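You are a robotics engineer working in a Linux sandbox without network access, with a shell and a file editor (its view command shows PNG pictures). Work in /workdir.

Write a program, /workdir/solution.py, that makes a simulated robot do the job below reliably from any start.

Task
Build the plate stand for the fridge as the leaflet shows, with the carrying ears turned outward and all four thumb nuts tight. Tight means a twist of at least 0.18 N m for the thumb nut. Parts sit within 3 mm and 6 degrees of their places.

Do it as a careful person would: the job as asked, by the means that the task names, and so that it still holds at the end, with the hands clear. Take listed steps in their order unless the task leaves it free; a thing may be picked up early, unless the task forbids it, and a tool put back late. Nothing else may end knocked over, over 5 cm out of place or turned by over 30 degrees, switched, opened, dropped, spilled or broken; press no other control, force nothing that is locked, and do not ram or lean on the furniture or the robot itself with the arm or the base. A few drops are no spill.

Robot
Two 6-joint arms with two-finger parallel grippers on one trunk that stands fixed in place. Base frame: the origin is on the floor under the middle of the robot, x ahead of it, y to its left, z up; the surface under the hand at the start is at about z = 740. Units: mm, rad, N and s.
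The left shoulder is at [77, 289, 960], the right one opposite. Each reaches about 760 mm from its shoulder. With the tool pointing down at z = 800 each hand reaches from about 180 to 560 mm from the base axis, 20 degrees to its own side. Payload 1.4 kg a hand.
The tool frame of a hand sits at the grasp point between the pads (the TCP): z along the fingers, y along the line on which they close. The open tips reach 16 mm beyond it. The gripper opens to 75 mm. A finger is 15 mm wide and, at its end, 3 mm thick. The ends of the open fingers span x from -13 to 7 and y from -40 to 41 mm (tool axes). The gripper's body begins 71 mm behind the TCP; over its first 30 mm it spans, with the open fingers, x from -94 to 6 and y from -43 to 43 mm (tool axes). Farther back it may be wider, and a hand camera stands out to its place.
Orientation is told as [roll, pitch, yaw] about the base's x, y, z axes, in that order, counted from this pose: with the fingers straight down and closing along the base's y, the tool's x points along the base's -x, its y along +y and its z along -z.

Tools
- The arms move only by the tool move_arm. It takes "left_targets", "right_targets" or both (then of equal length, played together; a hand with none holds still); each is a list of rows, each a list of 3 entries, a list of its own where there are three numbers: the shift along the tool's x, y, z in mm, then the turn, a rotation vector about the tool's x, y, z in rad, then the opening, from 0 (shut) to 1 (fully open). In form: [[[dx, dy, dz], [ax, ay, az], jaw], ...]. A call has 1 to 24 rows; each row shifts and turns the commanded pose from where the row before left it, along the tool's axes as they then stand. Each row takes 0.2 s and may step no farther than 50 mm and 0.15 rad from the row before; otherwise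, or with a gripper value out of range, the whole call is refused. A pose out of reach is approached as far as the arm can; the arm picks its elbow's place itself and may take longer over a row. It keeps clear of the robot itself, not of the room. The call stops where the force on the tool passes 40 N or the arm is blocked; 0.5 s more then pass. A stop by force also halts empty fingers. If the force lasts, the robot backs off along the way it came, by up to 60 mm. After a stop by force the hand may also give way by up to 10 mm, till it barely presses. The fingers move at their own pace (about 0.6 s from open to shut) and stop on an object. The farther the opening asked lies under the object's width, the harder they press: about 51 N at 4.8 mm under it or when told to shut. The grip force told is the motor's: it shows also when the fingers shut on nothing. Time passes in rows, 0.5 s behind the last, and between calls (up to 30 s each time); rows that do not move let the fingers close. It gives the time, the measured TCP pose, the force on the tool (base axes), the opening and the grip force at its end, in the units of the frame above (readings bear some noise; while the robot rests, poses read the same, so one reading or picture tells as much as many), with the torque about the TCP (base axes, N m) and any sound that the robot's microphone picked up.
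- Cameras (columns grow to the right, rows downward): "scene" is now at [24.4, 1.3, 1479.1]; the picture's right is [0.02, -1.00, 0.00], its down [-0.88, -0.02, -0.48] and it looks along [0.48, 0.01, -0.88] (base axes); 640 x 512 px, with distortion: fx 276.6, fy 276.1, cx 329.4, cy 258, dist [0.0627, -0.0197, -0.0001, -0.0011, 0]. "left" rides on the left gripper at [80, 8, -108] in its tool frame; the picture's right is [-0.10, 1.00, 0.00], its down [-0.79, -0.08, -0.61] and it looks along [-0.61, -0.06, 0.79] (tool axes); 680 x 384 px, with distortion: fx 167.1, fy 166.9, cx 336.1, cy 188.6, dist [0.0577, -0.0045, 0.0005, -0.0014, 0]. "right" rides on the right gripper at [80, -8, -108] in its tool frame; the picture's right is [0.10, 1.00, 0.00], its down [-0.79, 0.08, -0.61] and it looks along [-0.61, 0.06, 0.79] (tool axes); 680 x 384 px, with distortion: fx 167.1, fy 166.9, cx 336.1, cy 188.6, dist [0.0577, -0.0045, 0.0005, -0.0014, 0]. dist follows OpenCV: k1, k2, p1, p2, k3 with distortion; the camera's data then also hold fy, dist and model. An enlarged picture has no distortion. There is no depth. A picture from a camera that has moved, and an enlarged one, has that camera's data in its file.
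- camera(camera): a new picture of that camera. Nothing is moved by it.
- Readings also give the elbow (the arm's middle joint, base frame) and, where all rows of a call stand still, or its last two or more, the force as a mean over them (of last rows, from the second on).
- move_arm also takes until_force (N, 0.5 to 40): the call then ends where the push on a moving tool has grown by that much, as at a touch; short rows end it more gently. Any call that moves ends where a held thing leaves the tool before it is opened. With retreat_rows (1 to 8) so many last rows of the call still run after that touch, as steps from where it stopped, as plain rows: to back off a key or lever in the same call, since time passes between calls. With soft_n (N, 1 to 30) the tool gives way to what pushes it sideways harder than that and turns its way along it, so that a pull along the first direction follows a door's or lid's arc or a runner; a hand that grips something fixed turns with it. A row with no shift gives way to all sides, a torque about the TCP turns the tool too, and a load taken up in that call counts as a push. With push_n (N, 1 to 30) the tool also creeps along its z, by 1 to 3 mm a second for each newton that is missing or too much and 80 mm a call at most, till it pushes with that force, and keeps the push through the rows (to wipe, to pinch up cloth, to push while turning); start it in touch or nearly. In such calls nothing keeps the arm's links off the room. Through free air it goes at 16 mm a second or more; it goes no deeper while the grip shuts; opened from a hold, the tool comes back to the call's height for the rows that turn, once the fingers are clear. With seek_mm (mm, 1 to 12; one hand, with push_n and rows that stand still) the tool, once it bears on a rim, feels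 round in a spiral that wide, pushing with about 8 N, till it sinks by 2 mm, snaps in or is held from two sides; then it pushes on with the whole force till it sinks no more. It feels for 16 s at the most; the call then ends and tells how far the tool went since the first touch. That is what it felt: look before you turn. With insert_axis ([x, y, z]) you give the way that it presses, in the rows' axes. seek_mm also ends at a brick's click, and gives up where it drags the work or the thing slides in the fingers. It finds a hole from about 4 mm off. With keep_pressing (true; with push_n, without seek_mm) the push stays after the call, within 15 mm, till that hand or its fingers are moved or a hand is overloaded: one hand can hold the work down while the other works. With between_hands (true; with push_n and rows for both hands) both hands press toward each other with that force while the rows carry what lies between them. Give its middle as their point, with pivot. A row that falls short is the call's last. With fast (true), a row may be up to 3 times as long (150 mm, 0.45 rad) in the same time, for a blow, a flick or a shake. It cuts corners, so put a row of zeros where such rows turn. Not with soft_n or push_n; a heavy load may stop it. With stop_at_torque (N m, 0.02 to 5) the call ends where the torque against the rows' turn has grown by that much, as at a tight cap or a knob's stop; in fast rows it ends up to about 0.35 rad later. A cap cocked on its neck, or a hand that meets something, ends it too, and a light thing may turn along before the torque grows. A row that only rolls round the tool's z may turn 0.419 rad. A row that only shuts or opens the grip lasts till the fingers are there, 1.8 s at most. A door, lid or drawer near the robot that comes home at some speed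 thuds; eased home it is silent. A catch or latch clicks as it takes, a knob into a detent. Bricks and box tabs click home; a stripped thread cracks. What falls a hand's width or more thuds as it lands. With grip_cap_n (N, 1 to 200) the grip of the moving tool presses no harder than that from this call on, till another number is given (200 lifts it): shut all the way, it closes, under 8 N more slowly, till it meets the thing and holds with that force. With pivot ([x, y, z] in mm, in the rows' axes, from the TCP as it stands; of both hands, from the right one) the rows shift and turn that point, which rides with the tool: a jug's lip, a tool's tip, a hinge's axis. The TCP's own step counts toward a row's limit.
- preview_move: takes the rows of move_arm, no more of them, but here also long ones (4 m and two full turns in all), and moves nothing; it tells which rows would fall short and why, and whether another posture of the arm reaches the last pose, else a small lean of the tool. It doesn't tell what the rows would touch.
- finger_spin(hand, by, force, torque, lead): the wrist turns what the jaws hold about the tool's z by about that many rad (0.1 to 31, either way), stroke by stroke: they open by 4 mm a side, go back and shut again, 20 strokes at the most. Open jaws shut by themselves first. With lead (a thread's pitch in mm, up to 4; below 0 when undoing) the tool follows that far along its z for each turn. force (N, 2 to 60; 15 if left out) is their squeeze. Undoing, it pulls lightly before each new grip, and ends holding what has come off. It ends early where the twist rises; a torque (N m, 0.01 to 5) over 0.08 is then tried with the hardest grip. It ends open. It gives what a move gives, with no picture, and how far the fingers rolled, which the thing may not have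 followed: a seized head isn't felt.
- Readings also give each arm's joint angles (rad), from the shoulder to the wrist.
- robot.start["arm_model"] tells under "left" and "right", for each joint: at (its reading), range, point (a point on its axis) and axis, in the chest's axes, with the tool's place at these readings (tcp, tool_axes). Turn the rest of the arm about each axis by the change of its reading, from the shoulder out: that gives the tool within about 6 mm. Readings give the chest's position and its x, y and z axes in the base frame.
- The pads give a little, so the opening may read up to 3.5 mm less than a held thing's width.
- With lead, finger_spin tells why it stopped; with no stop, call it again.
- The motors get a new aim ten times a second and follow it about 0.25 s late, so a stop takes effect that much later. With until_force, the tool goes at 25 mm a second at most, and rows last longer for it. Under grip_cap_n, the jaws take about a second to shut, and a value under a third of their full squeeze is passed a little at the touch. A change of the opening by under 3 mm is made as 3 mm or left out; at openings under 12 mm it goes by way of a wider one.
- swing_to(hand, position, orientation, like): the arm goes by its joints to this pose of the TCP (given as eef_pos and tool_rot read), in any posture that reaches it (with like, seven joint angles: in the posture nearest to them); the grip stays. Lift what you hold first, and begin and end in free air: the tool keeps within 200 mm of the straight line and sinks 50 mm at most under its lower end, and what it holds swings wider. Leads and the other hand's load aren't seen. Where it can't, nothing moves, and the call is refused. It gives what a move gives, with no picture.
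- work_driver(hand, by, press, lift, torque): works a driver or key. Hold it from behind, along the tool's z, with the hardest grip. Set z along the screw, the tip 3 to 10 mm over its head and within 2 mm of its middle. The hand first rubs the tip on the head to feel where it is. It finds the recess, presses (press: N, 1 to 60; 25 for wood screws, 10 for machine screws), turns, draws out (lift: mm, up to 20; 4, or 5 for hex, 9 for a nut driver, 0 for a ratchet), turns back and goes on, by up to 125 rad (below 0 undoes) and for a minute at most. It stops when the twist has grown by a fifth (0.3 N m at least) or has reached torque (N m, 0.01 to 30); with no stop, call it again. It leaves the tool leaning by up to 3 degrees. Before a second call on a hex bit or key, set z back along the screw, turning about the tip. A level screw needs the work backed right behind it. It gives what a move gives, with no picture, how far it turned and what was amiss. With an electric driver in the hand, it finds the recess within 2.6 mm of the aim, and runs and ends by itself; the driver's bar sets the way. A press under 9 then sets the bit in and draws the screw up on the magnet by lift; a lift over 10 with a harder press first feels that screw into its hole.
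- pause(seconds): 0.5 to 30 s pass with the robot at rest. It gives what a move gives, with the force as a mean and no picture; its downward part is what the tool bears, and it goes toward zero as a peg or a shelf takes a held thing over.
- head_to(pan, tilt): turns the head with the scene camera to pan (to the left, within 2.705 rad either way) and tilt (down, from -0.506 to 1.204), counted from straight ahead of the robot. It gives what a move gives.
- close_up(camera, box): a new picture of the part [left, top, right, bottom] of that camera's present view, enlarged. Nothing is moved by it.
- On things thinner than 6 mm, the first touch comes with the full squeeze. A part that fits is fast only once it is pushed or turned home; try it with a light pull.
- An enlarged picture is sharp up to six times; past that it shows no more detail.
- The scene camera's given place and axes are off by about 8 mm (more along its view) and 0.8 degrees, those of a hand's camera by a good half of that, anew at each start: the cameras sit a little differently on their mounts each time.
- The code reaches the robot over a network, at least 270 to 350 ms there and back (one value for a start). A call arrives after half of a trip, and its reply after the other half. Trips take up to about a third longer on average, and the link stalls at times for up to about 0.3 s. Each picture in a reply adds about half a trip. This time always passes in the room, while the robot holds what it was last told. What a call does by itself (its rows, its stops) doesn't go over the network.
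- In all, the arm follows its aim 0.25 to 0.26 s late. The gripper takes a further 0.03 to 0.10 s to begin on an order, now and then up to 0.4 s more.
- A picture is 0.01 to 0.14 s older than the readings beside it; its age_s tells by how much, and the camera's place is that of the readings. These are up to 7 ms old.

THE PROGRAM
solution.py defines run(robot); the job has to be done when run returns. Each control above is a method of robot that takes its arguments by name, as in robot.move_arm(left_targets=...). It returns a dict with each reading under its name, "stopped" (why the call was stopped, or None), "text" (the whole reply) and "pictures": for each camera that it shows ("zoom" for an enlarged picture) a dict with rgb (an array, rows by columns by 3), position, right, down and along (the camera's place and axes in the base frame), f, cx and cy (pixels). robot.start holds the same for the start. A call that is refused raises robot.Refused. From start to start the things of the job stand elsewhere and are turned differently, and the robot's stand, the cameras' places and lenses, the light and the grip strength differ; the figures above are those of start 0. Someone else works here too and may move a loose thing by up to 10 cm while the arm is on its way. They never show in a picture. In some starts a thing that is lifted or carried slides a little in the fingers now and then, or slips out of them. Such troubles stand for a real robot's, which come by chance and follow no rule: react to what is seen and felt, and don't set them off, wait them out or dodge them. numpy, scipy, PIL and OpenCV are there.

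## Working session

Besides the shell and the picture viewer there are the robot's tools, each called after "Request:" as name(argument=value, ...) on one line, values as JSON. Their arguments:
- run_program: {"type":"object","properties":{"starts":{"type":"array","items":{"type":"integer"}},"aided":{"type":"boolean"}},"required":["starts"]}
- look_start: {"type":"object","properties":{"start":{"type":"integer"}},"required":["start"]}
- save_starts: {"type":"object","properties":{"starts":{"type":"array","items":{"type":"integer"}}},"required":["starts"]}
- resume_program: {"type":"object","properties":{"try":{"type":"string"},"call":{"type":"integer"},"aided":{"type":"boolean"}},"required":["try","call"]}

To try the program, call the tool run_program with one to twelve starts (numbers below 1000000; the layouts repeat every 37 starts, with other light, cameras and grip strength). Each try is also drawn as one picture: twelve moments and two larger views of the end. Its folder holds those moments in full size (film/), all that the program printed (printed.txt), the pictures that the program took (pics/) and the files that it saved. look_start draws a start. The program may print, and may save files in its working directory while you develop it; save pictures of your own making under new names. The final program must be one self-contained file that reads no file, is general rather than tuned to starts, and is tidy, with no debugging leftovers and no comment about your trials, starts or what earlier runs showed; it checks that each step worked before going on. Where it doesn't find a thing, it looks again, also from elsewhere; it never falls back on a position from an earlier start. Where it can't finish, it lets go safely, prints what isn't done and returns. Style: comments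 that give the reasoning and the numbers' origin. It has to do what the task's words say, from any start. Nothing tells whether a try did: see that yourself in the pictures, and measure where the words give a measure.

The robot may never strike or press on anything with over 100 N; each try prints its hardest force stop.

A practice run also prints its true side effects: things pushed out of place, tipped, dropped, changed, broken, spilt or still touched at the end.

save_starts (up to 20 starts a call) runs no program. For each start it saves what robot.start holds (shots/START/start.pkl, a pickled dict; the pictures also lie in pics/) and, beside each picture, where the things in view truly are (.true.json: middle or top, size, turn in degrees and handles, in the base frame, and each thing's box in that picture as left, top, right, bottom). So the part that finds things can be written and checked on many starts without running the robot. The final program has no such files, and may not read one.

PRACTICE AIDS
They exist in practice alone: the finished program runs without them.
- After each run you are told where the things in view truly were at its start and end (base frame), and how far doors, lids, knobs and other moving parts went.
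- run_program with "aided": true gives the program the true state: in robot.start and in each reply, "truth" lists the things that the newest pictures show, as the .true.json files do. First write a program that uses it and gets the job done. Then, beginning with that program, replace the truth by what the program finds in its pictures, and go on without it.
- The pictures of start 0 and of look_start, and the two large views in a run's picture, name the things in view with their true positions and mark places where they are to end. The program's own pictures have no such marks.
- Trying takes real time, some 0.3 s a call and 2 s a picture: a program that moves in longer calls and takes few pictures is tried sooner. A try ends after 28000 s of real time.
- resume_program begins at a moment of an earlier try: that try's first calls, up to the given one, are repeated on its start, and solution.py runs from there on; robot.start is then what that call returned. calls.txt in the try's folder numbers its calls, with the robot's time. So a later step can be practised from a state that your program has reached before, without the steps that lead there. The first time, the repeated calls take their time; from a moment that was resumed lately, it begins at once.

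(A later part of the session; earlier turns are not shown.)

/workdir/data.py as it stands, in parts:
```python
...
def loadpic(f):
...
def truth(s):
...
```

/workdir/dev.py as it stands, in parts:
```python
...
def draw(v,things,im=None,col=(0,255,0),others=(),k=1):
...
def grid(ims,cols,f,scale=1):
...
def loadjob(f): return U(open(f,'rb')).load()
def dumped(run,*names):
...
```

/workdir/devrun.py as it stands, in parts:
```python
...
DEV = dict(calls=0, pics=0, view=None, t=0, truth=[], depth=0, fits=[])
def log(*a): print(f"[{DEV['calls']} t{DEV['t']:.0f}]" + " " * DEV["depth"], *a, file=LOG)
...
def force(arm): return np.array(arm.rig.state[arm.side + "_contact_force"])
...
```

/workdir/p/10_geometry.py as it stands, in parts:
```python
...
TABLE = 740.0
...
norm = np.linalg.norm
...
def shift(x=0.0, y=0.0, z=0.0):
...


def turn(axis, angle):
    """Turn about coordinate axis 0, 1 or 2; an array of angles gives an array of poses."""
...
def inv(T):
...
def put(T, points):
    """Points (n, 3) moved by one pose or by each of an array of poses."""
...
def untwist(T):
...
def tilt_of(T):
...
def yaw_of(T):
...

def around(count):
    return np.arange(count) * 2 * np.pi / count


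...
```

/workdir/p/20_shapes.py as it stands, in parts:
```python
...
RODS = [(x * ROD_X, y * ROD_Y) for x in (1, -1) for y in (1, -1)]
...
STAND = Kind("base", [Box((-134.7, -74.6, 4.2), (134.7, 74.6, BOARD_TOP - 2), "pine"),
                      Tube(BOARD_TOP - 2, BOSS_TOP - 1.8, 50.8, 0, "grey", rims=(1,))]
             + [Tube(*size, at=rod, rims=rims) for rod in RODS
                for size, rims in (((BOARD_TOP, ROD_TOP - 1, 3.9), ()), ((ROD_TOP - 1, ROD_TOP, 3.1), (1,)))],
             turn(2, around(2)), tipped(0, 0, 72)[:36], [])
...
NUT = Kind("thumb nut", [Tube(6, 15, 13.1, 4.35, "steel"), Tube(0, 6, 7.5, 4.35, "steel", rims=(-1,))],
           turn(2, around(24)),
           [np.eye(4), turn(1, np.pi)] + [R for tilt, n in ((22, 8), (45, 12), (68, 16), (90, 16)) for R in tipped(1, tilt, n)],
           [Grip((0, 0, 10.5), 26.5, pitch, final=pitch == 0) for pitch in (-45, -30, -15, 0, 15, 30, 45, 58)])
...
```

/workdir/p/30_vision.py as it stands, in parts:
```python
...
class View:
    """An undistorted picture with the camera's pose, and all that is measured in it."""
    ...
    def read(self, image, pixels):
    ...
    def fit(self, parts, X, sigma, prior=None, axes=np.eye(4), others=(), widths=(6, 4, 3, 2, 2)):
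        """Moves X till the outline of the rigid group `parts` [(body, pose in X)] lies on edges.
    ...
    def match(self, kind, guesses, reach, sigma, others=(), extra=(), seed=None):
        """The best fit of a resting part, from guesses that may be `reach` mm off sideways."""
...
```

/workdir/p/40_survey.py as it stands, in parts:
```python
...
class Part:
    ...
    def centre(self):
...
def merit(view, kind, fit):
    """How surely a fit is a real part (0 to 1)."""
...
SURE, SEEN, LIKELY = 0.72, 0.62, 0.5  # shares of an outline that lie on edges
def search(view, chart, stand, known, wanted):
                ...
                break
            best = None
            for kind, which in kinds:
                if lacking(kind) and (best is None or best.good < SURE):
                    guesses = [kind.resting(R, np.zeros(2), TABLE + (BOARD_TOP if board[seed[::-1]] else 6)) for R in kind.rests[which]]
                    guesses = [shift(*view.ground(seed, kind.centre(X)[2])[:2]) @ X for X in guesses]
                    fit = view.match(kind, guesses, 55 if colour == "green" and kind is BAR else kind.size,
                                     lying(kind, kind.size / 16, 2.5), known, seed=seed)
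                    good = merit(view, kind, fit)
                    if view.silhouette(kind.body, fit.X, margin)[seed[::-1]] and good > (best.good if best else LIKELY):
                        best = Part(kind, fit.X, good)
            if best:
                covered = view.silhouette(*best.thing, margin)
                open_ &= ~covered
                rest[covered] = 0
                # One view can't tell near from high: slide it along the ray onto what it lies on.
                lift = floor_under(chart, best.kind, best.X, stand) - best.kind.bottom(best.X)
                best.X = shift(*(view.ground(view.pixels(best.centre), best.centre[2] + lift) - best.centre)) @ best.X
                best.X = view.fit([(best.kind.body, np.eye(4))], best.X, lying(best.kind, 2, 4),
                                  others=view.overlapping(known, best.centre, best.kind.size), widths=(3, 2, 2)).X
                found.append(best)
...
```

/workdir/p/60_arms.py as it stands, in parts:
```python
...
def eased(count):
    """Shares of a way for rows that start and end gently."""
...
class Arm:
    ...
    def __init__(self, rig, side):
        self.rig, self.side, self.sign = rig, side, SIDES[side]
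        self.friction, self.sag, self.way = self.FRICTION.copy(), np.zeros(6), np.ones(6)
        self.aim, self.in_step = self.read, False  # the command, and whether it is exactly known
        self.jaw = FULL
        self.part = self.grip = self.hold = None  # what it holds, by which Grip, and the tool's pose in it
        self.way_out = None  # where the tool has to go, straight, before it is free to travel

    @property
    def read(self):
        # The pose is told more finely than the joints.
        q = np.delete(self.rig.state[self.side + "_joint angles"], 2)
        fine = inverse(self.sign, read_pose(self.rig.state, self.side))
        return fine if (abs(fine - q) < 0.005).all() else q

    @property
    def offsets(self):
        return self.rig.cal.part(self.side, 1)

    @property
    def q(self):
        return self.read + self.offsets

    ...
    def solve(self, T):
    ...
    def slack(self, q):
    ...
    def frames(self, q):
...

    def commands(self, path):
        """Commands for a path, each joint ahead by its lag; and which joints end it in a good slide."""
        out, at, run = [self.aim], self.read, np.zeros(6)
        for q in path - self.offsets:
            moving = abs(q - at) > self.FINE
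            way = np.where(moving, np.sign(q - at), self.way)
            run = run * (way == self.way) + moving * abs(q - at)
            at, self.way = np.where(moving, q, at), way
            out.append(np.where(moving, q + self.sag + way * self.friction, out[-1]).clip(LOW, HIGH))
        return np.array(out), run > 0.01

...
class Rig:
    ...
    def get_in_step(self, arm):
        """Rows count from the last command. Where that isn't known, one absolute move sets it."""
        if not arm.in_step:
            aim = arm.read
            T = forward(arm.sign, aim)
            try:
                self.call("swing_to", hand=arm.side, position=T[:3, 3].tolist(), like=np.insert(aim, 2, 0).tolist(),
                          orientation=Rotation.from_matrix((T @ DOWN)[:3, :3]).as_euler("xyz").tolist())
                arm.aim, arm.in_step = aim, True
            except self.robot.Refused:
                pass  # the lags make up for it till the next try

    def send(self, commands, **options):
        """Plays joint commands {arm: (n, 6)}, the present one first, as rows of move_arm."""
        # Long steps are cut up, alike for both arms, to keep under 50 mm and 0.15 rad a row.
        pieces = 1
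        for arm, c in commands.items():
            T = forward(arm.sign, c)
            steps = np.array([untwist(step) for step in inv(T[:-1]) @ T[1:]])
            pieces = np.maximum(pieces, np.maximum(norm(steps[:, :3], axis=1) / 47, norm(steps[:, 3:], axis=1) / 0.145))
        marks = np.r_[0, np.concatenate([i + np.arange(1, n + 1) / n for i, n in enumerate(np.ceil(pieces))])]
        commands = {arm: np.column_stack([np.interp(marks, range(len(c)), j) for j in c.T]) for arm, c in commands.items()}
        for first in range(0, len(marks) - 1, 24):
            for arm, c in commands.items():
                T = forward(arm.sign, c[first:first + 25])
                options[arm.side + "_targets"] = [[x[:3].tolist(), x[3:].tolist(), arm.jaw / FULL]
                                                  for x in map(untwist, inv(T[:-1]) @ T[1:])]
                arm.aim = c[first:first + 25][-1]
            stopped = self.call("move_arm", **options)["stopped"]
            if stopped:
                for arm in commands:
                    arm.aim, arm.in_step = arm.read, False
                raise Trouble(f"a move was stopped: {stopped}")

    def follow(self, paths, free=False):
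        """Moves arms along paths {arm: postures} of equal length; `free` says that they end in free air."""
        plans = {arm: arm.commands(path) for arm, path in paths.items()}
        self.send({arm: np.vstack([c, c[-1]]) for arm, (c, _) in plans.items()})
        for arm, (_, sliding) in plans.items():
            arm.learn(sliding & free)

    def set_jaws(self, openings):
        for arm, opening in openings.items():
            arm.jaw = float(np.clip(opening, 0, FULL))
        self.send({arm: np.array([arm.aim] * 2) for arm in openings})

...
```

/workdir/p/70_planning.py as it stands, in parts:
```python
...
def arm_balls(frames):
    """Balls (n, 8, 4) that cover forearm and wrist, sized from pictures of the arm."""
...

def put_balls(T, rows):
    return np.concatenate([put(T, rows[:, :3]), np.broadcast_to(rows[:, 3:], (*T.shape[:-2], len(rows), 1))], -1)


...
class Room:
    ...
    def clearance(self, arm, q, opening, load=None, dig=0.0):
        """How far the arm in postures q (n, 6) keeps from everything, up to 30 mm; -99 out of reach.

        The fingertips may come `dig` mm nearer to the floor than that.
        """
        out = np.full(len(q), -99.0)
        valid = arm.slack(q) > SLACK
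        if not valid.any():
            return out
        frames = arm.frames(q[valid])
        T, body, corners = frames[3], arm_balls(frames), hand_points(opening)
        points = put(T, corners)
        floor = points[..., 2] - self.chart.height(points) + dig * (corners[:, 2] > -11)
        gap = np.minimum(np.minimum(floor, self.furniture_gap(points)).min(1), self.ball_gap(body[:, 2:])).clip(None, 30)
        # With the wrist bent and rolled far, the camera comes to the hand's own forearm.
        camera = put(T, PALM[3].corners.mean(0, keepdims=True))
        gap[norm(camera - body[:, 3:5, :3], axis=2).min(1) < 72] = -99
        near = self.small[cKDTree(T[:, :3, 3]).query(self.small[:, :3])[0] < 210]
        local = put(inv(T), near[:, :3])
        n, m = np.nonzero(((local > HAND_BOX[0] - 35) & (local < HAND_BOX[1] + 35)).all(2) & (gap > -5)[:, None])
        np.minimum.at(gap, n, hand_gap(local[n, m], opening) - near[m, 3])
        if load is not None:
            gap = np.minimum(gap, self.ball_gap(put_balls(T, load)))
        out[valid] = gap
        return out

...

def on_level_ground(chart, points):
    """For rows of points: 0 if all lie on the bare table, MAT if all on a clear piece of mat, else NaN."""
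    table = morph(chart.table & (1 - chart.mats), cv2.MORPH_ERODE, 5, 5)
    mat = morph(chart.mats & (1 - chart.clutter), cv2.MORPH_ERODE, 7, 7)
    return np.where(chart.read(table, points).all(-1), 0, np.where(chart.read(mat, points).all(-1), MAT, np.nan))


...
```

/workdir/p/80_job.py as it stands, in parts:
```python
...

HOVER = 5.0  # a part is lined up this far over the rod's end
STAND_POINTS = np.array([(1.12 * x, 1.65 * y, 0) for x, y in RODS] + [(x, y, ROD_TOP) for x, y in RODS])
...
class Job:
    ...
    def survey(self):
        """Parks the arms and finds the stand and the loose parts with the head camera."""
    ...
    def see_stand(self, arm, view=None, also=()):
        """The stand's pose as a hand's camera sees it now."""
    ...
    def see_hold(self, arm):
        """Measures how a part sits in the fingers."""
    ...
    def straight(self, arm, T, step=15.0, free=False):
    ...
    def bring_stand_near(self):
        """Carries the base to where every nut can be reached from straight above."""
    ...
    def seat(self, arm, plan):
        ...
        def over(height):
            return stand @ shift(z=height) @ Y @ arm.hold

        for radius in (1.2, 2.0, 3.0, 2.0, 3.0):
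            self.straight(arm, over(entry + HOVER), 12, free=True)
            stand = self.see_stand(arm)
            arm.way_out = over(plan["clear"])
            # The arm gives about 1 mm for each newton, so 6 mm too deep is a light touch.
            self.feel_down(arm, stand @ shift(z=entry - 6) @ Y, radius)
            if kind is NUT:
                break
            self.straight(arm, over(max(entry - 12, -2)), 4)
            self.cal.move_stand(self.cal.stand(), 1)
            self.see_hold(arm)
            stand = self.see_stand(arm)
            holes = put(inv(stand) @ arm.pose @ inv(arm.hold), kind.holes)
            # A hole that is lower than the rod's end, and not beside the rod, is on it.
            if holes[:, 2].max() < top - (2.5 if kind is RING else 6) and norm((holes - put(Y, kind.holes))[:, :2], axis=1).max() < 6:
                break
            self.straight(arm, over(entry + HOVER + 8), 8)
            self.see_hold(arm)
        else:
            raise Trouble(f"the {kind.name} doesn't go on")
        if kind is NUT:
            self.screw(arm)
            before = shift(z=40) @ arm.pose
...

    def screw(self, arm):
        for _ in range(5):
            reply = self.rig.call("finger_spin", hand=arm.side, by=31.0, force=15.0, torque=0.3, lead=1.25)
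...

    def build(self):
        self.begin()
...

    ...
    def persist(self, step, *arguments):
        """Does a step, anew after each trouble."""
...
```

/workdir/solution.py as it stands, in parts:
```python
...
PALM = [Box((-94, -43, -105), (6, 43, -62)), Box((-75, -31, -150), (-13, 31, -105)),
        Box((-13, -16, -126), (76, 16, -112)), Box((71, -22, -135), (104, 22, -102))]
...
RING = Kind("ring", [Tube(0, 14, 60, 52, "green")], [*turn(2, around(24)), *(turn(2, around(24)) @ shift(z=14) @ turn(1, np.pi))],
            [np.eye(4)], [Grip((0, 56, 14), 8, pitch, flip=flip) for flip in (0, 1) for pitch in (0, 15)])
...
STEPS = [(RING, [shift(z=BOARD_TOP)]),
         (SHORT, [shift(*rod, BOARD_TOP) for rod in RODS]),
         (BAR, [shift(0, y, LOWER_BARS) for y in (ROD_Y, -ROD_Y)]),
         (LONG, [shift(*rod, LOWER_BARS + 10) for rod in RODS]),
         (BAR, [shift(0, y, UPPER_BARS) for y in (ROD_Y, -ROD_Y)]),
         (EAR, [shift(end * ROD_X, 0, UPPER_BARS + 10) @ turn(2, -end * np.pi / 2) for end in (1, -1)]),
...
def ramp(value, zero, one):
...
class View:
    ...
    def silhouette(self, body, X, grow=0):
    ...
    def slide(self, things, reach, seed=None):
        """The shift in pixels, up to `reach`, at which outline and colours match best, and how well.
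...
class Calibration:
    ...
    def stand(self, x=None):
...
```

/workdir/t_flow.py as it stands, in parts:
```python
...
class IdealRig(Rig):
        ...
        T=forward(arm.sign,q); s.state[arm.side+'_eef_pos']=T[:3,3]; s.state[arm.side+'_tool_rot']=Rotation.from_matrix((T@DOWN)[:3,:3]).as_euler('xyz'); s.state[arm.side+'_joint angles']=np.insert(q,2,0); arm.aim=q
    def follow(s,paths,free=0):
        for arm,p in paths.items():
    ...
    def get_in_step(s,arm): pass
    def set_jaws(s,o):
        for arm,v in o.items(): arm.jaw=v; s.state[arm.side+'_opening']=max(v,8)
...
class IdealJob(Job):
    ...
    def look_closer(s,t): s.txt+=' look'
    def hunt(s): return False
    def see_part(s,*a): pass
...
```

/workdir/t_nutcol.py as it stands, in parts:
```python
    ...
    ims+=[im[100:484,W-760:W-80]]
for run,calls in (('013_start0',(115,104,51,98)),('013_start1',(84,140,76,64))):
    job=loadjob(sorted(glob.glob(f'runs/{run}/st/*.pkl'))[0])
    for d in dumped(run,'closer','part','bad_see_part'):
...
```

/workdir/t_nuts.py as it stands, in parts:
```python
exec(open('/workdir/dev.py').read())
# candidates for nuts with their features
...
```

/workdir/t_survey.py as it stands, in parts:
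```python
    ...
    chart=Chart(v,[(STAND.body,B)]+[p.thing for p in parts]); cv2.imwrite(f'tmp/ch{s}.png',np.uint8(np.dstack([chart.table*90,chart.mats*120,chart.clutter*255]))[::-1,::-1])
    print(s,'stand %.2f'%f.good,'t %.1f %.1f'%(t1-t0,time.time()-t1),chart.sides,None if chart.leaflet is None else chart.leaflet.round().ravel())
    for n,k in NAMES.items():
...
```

View /workdir/tmp/m.jpg

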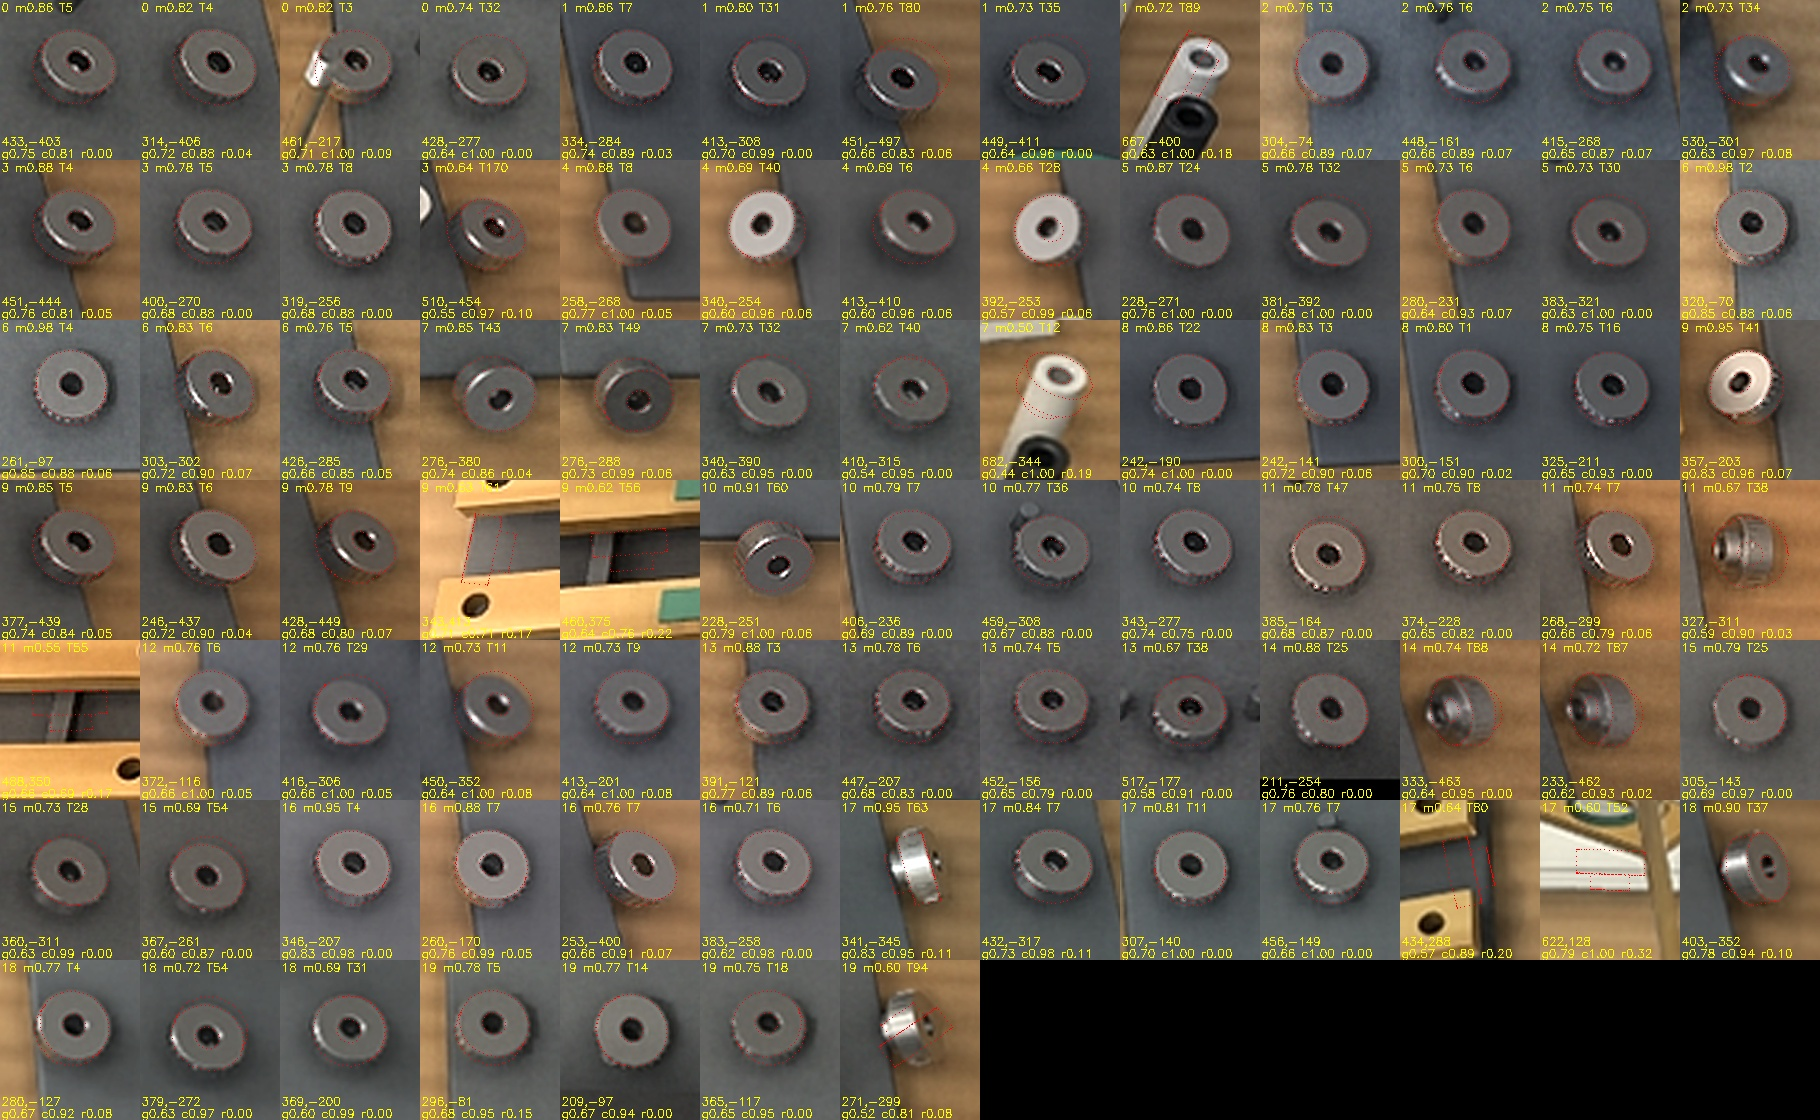

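```bash
cd /workdir && export OMP_NUM_THREADS=1 && cat > t_pitch.py <<'EOF'
exec(open('/workdir/dev.py').read())
run='013_start1'; job=loadjob(sorted(glob.glob(f'runs/{run}/st/*.pkl'))[0]); ims=[]
for d in dumped(run,'spin'):
    P=loadpic(d['file']); side='left' if d['call']>200 else 'right'; v=View(P,d['camera'],job.rig.whites[side]); S=d['things'][0][1]
    tool=d['screens'][0]; rods=put(S,[(*r,188) for r in RODS]); r=rods[norm(rods-tool[:3,3],axis=1).argmin()]
    fits=[]
    for dz in (2,-2,-6,-10):
        f=v.match(NUT,[shift(*(r+[0,0,dz]))],8,(8,8,8,.02,.02,.1)); fits.append(f)
    f=max(fits,key=lambda f:f.explained)
    g=v.fit([(STAND.body,np.eye(4))],S,(5,5,2,.005,.005,.01),others=[(NUT.body,f.X)],widths=(20,14,10,6,4,3,2))
    print(d['call'],'nut',put(inv(S),f.X[:3,3]),'%.2f'%f.good,'tool z %.1f'%(tool[2,3]-TABLE),'stand %.2f'%g.good,untwist(inv(S)@g.X)[:3])
    ims.append(draw(v,[(NUT.body,f.X)]))
grid(ims[:6],3,'tmp/m.jpg',.8)
EOF
python3 t_pitch.py
```

```text
96 nut [-119.86   47.88  189.31] 0.89 tool z 209.1 stand 0.88 [0.39 0.35 0.03]
98 nut [-120.79   47.82  187.94] 0.91 tool z 202.9 stand 0.76 [-0.55  0.84  0.56]
100 nut [-120.7    48.91  185.97] 0.93 tool z 195.9 stand 0.77 [-0.57  1.89  0.94]
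102 nut [-120.88   48.83  184.26] 0.91 tool z 192.8 stand 0.80 [-1.08  1.81  1.27]
104 nut [-116.41   47.97  184.78] 0.91 tool z 181.4 stand 0.42 [-3.26  1.31  0.  ]
106 nut [-119.     48.06  183.45] 0.90 tool z 174.9 stand 0.66 [-4.12 -2.53 -4.45]
108 nut [-117.31   48.13  182.01] 0.92 tool z 169.4 stand 0.68 [-2.85 -1.73 -3.26]
110 nut [-116.16   50.97  181.66] 0.91 tool z 149.4 stand 0.31 [-2.   -2.78 -0.34]
155 nut [-118.96  -44.48  194.67] 0.84 tool z 215.9 stand 0.64 [-0.03  1.08  0.08]
157 nut [-120.34  -44.37  186.34] 0.80 tool z 197.9 stand 0.99 [-2.62 -0.54  0.  ]
159 nut [-119.63  -44.38  187.71] 0.90 tool z 187.4 stand 0.88 [-6.29 -0.91 -0.  ]
161 nut [-117.96  -44.86  186.11] 0.94 tool z 173.4 stand 0.57 [-2.4  -0.41 -0.  ]
163 nut [-122.08  -44.46  184.47] 0.85 tool z 154.1 stand 0.72 [-2.57 -1.26  0.45]
226 nut [118.19  47.02 188.81] 0.87 tool z 209.0 stand 0.87 [-0.95  1.89  0.89]
228 nut [120.08  41.68 188.2 ] 0.90 tool z 189.1 stand 0.99 [ 0.42 -1.22  4.86]
230 nut [119.95  43.08 185.99] 0.93 tool z 174.2 stand 0.98 [ 1.29 -1.03  4.9 ]
232 nut [118.99  42.03 186.98] 1.00 tool z 154.8 stand 1.00 [ 0.32 -3.33  0.  ]
234 nut [119.09  44.71 183.51] 0.91 tool z 149.1 stand 0.79 [ 0.22  2.16 -0.55]
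```

```bash
cd /workdir && export OMP_NUM_THREADS=1 && python3 - <<'EOF'
def edit(f,*pairs):
    s=open(f).read()
    for a,b in pairs:
        assert a in s,(f,a)
        s=s.replace(a,b,1)
    open(f,'w').write(s)
edit('p/60_arms.py',
('''            aim = arm.read
            T = forward''','''            aim = arm.read + arm.sag
            T = forward'''),
('''        # Long steps are cut up, alike for both arms, to keep under 50 mm and 0.15 rad a row.
        pieces = 1
''','''        # Long steps are cut up, alike for both arms, to keep under 50 mm and 0.15 rad a row (if fast, 3 times that).
        pieces, stride = 1, 3 if options.get("fast") else 1
'''),
('''np.maximum(norm(steps[:, :3], axis=1) / 47, norm(steps[:, 3:], axis=1) / 0.145))''','''np.maximum(norm(steps[:, :3], axis=1) / 47, norm(steps[:, 3:], axis=1) / 0.145) / stride)'''),
('''    def follow(self, paths, free=False):''','''    def follow(self, paths, free=False, **options):'''),
('''for arm, (c, _) in plans.items()})''','''for arm, (c, _) in plans.items()}, **options)'''),
('''    def set_jaws(self, openings):''','''    def set_jaws(self, openings, **options):'''),
('''np.array([arm.aim] * 2) for arm in openings})''','''np.array([arm.aim] * 2) for arm in openings}, **options)'''),
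('''    def commands(self, path):
        """Commands for a path, each joint ahead by its lag; and which joints end it in a good slide."""
        out, at, run = [self.aim], self.read, np.zeros(6)
''','''    def commands(self, path):
        """Commands for a path, each joint ahead by its lag; and which joints end it in a good slide."""
        out, at, run = [self.aim], self.read, np.zeros(6)
'''),
('''    @property
    def load(self):''','''    @property
    def torque(self):
        """About the vertical, as it resists a clockwise turn (N m)."""
        return self.rig.state[self.side + "_wrist_torque"][2]

    @property
    def load(self):'''))
edit('p/40_survey.py',
('''                    good = merit(view, kind, fit)
                    if view.silhouette(kind.body, fit.X, margin)[seed[::-1]] and good > (best.good if best else LIKELY):
''','''                    good = merit(view, kind, fit)
                    # A disc seen aslant also fits at the mirrored tilt, so a rarer way to lie has to fit clearly better.
                    needed = LIKELY if best is None else best.good + 0.12 * (best.kind is kind)
                    if view.silhouette(kind.body, fit.X, margin)[seed[::-1]] and good > needed:
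'''))
s=open('p/80_job.py').read()
a=s.index("    def screw(self, arm):"); b=s.index("    def build(self)")
s=s[:a]+'''    def roll(self, arm, X, start, end, step, sink=0.0, **options):
        """Turns the hand clockwise about a nut at X, from one angle to another; first the jaws get their time."""
        shares = eased(abs(end - start) / step)
        poses = [shift(z=-s * sink) @ X @ turn(2, -start - s * (end - start)) @ arm.grip.held for s in shares]
        self.rig.follow({arm: np.vstack([arm.q, arm.solve(np.array(poses))])}, **options)

    def screw(self, arm):
        """Runs the held nut down its rod, stroke by stroke, and tightens it."""
        angles, at = np.arange(-3.2, 3.21, 0.1), 0.0
        X = upright(arm.pose @ inv(arm.hold))
        first, last = stroke(arm, X, angles)
        for count in range(24):
            self.roll(arm, X, at, last, 0.2, PITCH * (last - at) / (2 * np.pi) + 2, fast=True, grip_cap_n=10)
            self.see_hold(arm)
            X[:3, 3] = (arm.pose @ inv(arm.hold))[:3, 3]
            if self.home(arm, count, X):
                break
            arm.jaw = arm.grip.width + 12
            self.roll(arm, X, last, first, 0.35, fast=True)
            arm.jaw, arm.hold, at = 0, arm.grip.held, first

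'''+s[b:]
a=s.index("            if kind is NUT:\n                break\n            self.straight(arm, over(max(entry - 12, -2)), 4)")
s=s.replace('''            if kind is NUT:
                break
            self.straight(arm, over(max(entry - 12, -2)), 4)
''','''            if kind is not NUT:
                self.straight(arm, over(max(entry - 12, -2)), 4)
''').replace("top - (2.5 if kind is RING else 6) and","top - {RING: 2.5, NUT: 1}.get(kind, 6) and")
s=s.replace("HOVER = 5.0","PITCH = 2.0\nHOVER = 5.0")
open('p/80_job.py','w').write(s)
edit('p/10_geometry.py',('''def around(count):''','''def upright(T):
    return shift(*T[:3, 3]) @ turn(2, yaw_of(T))


def around(count):'''))
edit('p/70_planning.py',('''def on_level_ground(''','''def stroke(arm, X, angles):
    """The clockwise angles between which a hand can turn about a nut at X, 3 rad at most and as far from its limits as can be."""
    q = arm.solve(X @ turn(2, -angles) @ arm.grip.held)
    here = abs(angles).argmin()
    room = np.where(own_gap(arm.frames(np.nan_to_num(q))) > 0, arm.slack(q), -1)
    ends = [(i, j) for i in range(here + 1) for j in range(here + 1, min(i + 31, len(angles)))]
    i, j = max(ends, key=lambda e: (e[1] - e[0]) * ramp(room[e[0]:e[1] + 1].min(), 0, 0.12) + room[e[0]:e[1] + 1].min())
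    return angles[i], angles[j]


def on_level_ground('''),
('''        # With the wrist bent and rolled far, the camera comes to the hand's own forearm.
        camera = put(T, PALM[3].corners.mean(0, keepdims=True))
        gap[norm(camera - body[:, 3:5, :3], axis=2).min(1) < 72] = -99
''','''        gap[own_gap(frames) < 0] = -99
'''),
('''def put_balls(T, rows):''','''def own_gap(frames):
    """With the wrist bent and rolled far, the camera comes to the hand's own forearm."""
    camera = put(frames[3], PALM[3].corners.mean(0, keepdims=True))
    return norm(camera - arm_balls(frames)[:, 3:5, :3], axis=2).min(1) - 72


def put_balls(T, rows):'''))
EOF
cat > exp1.py <<'EOF'
def exp_home(s, arm, count, X):
    h = put(inv(s.cal.stand()), X[:3, 3])
    log("TEXT STROKE", count, "nut", h, "tq %.2f" % arm.torque, "F", force(arm), "lag6 %.3f" % (arm.aim - arm.read)[5], "q6 %.2f" % arm.q[5], "grip", arm.rig.state[arm.side + "_gripper_force"], arm.opening)
    DEV["n"] = DEV.get("n", 0) + 1 if h[2] < 179.5 or abs(arm.torque) > 0.15 else 0
    if DEV["n"] < 4 and count < 22: return False
    X = upright(arm.pose @ inv(arm.hold)); arm.jaw = 38; back = -1.0
    s.roll(arm, X, 0, back, 0.14); arm.jaw = 0; s.rig.set_jaws({arm: 0}, grip_cap_n=200)
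    for k in range(14):
        s.roll(arm, X, back + 0.04 * k, back + 0.04 * k + 0.04, 0.02)
        log("TEXT TIGHT", k, "tq %.2f" % arm.torque, "F", force(arm), "lag6 %.3f" % (arm.aim - arm.read)[5], "q6 %.3f" % arm.q[5], "yaw %.3f" % yaw_of(inv(X) @ arm.pose @ inv(arm.grip.held)))
        if abs(arm.torque) > DEV["most"]: break
    s.see_stand(arm)
    raise RuntimeError("done")
def exp_assemble(s):
    s.bring_stand_near(); s.survey()
    for k in range(10):
        nuts = [p for p in s.parts if p.kind is NUT and p.centre[1] < 0]
        most = max(nuts, key=lambda p: tilt_of(p.X))
        if k == 0 and tilt_of(most.X) > 0.7: DEV["only"] = most
        keep = Job.choose
        def choose(s, kind, places):
            all_ = s.parts; r = None
            if DEV.get("only") in s.parts or k in (1, 2):
                o = DEV["only"] if DEV.get("only") in s.parts else s.parts[-1]
                s.parts = [p for p in all_ if p.kind is not NUT or p is o]; r = keep(s, kind, places); s.parts = all_
            return r or keep(s, kind, places)
        Job.choose = choose
        s.persist(s.advance, NUT, STEPS[-1][1]); Job.choose = keep
def experiment(n):
    DEV["cap"] = 190; DEV["most"] = 0.6 if n in (17, 7) else 2.0
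    Job.home = exp_home; Job.assemble = exp_assemble
EOF
sed -i 's/def follow(s,paths,free=0)/def follow(s,paths,free=0,**k)/; s/def set_jaws(s,o)/def set_jaws(s,o,**k)/; s/    def hunt(s): return False/    def hunt(s): return False\n    def home(s,arm,count,X):\n        if count==1: s.txt+="[%.1f,%.1f]"%stroke(arm,X,np.arange(-3.2,3.21,.1))\n        return count>1/' t_flow.py
(python3 t_flow.py 17 & python3 t_flow.py 14; wait); ./build.sh devrun.py exp1.py; python3 -c "import ast;ast.parse(open('solution.py').read())"
```

```text
17 t72 rows3867  vp44 vp38 riR14 shR25v12 shR25v12 shR40v48 !!no short sleeve can be found and taken [] baL0x0 baL12x20 loR14 loR15 loR40 loR50 baL11x0 baL11x0 eaL15 eaL14>(500,220,740) eaL14 thR0[0.0,3.0] thR0[-0.1,2.9] thR45>(500,140,740) thL0[-1.5,1.5] thR45>(500,140,740) thL0[-0.1,2.9]
14 t84 rows3506  vp39 vp44 riR0 shR25v12 shR25v12 shR59 shR59v12 baL11x20 baL24x54 loR14 loR14 loR25 loR27 baL11x0 baL25x0 look look !!no ear can be found and taken [(([235., 309., 755.]), 170), (([230., 140., 757.]), 158)] thR0[-2.0,1.0] thR58>(354,-57,915) thR0[-2.2,0.8] thR44>(265,-62,915) thR0>(480,0,740) thL0[-0.9,2.1] !!no thumb nut can be found and taken []
```

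```bash
cd /workdir; ls; wc -l p/*.py; cat build.sh; cat exp1.py
```

```text
L.sh
__pycache__
build.sh
bundle.py
data.py
dev.py
devrun.py
exp1.py
kin.py
mont.py
nuts.sh
p
pics
runs
shots
solution.py
src
start0
sv.sh
t_bar.py
t_base.py
t_base2.py
t_base3.py
t_bundle.py
t_cal.py
t_cal2.py
t_chart.py
t_col.py
t_col2.py
t_dims.py
t_ear.py
t_err.py
t_far.py
t_fing.py
t_fing2.py
t_first.py
t_flow.py
t_fr.py
t_grip.py
t_hold0.py
t_load.py
t_maps.py
t_nutcol.py
t_nuts.py
t_nutview.py
t_pitch.py
t_plan.py
t_sleeve.py
t_stand.py
t_survey.py
tab.py
tmp
   140 p/10_geometry.py
   252 p/20_shapes.py
   263 p/30_vision.py
   231 p/40_survey.py
   117 p/50_calibration.py
   218 p/60_arms.py
   460 p/70_planning.py
   571 p/80_job.py
  2252 total
#!/bin/sh
cd /workdir; cat p/[1-9]*.py "$@" > ${OUT:-solution.py}
def exp_home(s, arm, count, X):
    h = put(inv(s.cal.stand()), X[:3, 3])
    log("TEXT STROKE", count, "nut", h, "tq %.2f" % arm.torque, "F", force(arm), "lag6 %.3f" % (arm.aim - arm.read)[5], "q6 %.2f" % arm.q[5], "grip", arm.rig.state[arm.side + "_gripper_force"], arm.opening)
    DEV["n"] = DEV.get("n", 0) + 1 if h[2] < 179.5 or abs(arm.torque) > 0.15 else 0
    if DEV["n"] < 4 and count < 22: return False
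    X = upright(arm.pose @ inv(arm.hold)); arm.jaw = 38; back = -1.0
    s.roll(arm, X, 0, back, 0.14); arm.jaw = 0; s.rig.set_jaws({arm: 0}, grip_cap_n=200)
    for k in range(14):
        s.roll(arm, X, back + 0.04 * k, back + 0.04 * k + 0.04, 0.02)
        log("TEXT TIGHT", k, "tq %.2f" % arm.torque, "F", force(arm), "lag6 %.3f" % (arm.aim - arm.read)[5], "q6 %.3f" % arm.q[5], "yaw %.3f" % yaw_of(inv(X) @ arm.pose @ inv(arm.grip.held)))
        if abs(arm.torque) > DEV["most"]: break
    s.see_stand(arm)
    raise RuntimeError("done")
def exp_assemble(s):
    s.bring_stand_near(); s.survey()
    for k in range(10):
        nuts = [p for p in s.parts if p.kind is NUT and p.centre[1] < 0]
        most = max(nuts, key=lambda p: tilt_of(p.X))
        if k == 0 and tilt_of(most.X) > 0.7: DEV["only"] = most
        keep = Job.choose
        def choose(s, kind, places):
            all_ = s.parts; r = None
            if DEV.get("only") in s.parts or k in (1, 2):
                o = DEV["only"] if DEV.get("only") in s.parts else s.parts[-1]
                s.parts = [p for p in all_ if p.kind is not NUT or p is o]; r = keep(s, kind, places); s.parts = all_
            return r or keep(s, kind, places)
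        Job.choose = choose
        s.persist(s.advance, NUT, STEPS[-1][1]); Job.choose = keep
def experiment(n):
    DEV["cap"] = 190; DEV["most"] = 0.6 if n in (17, 7) else 2.0
    Job.home = exp_home; Job.assemble = exp_assemble
```

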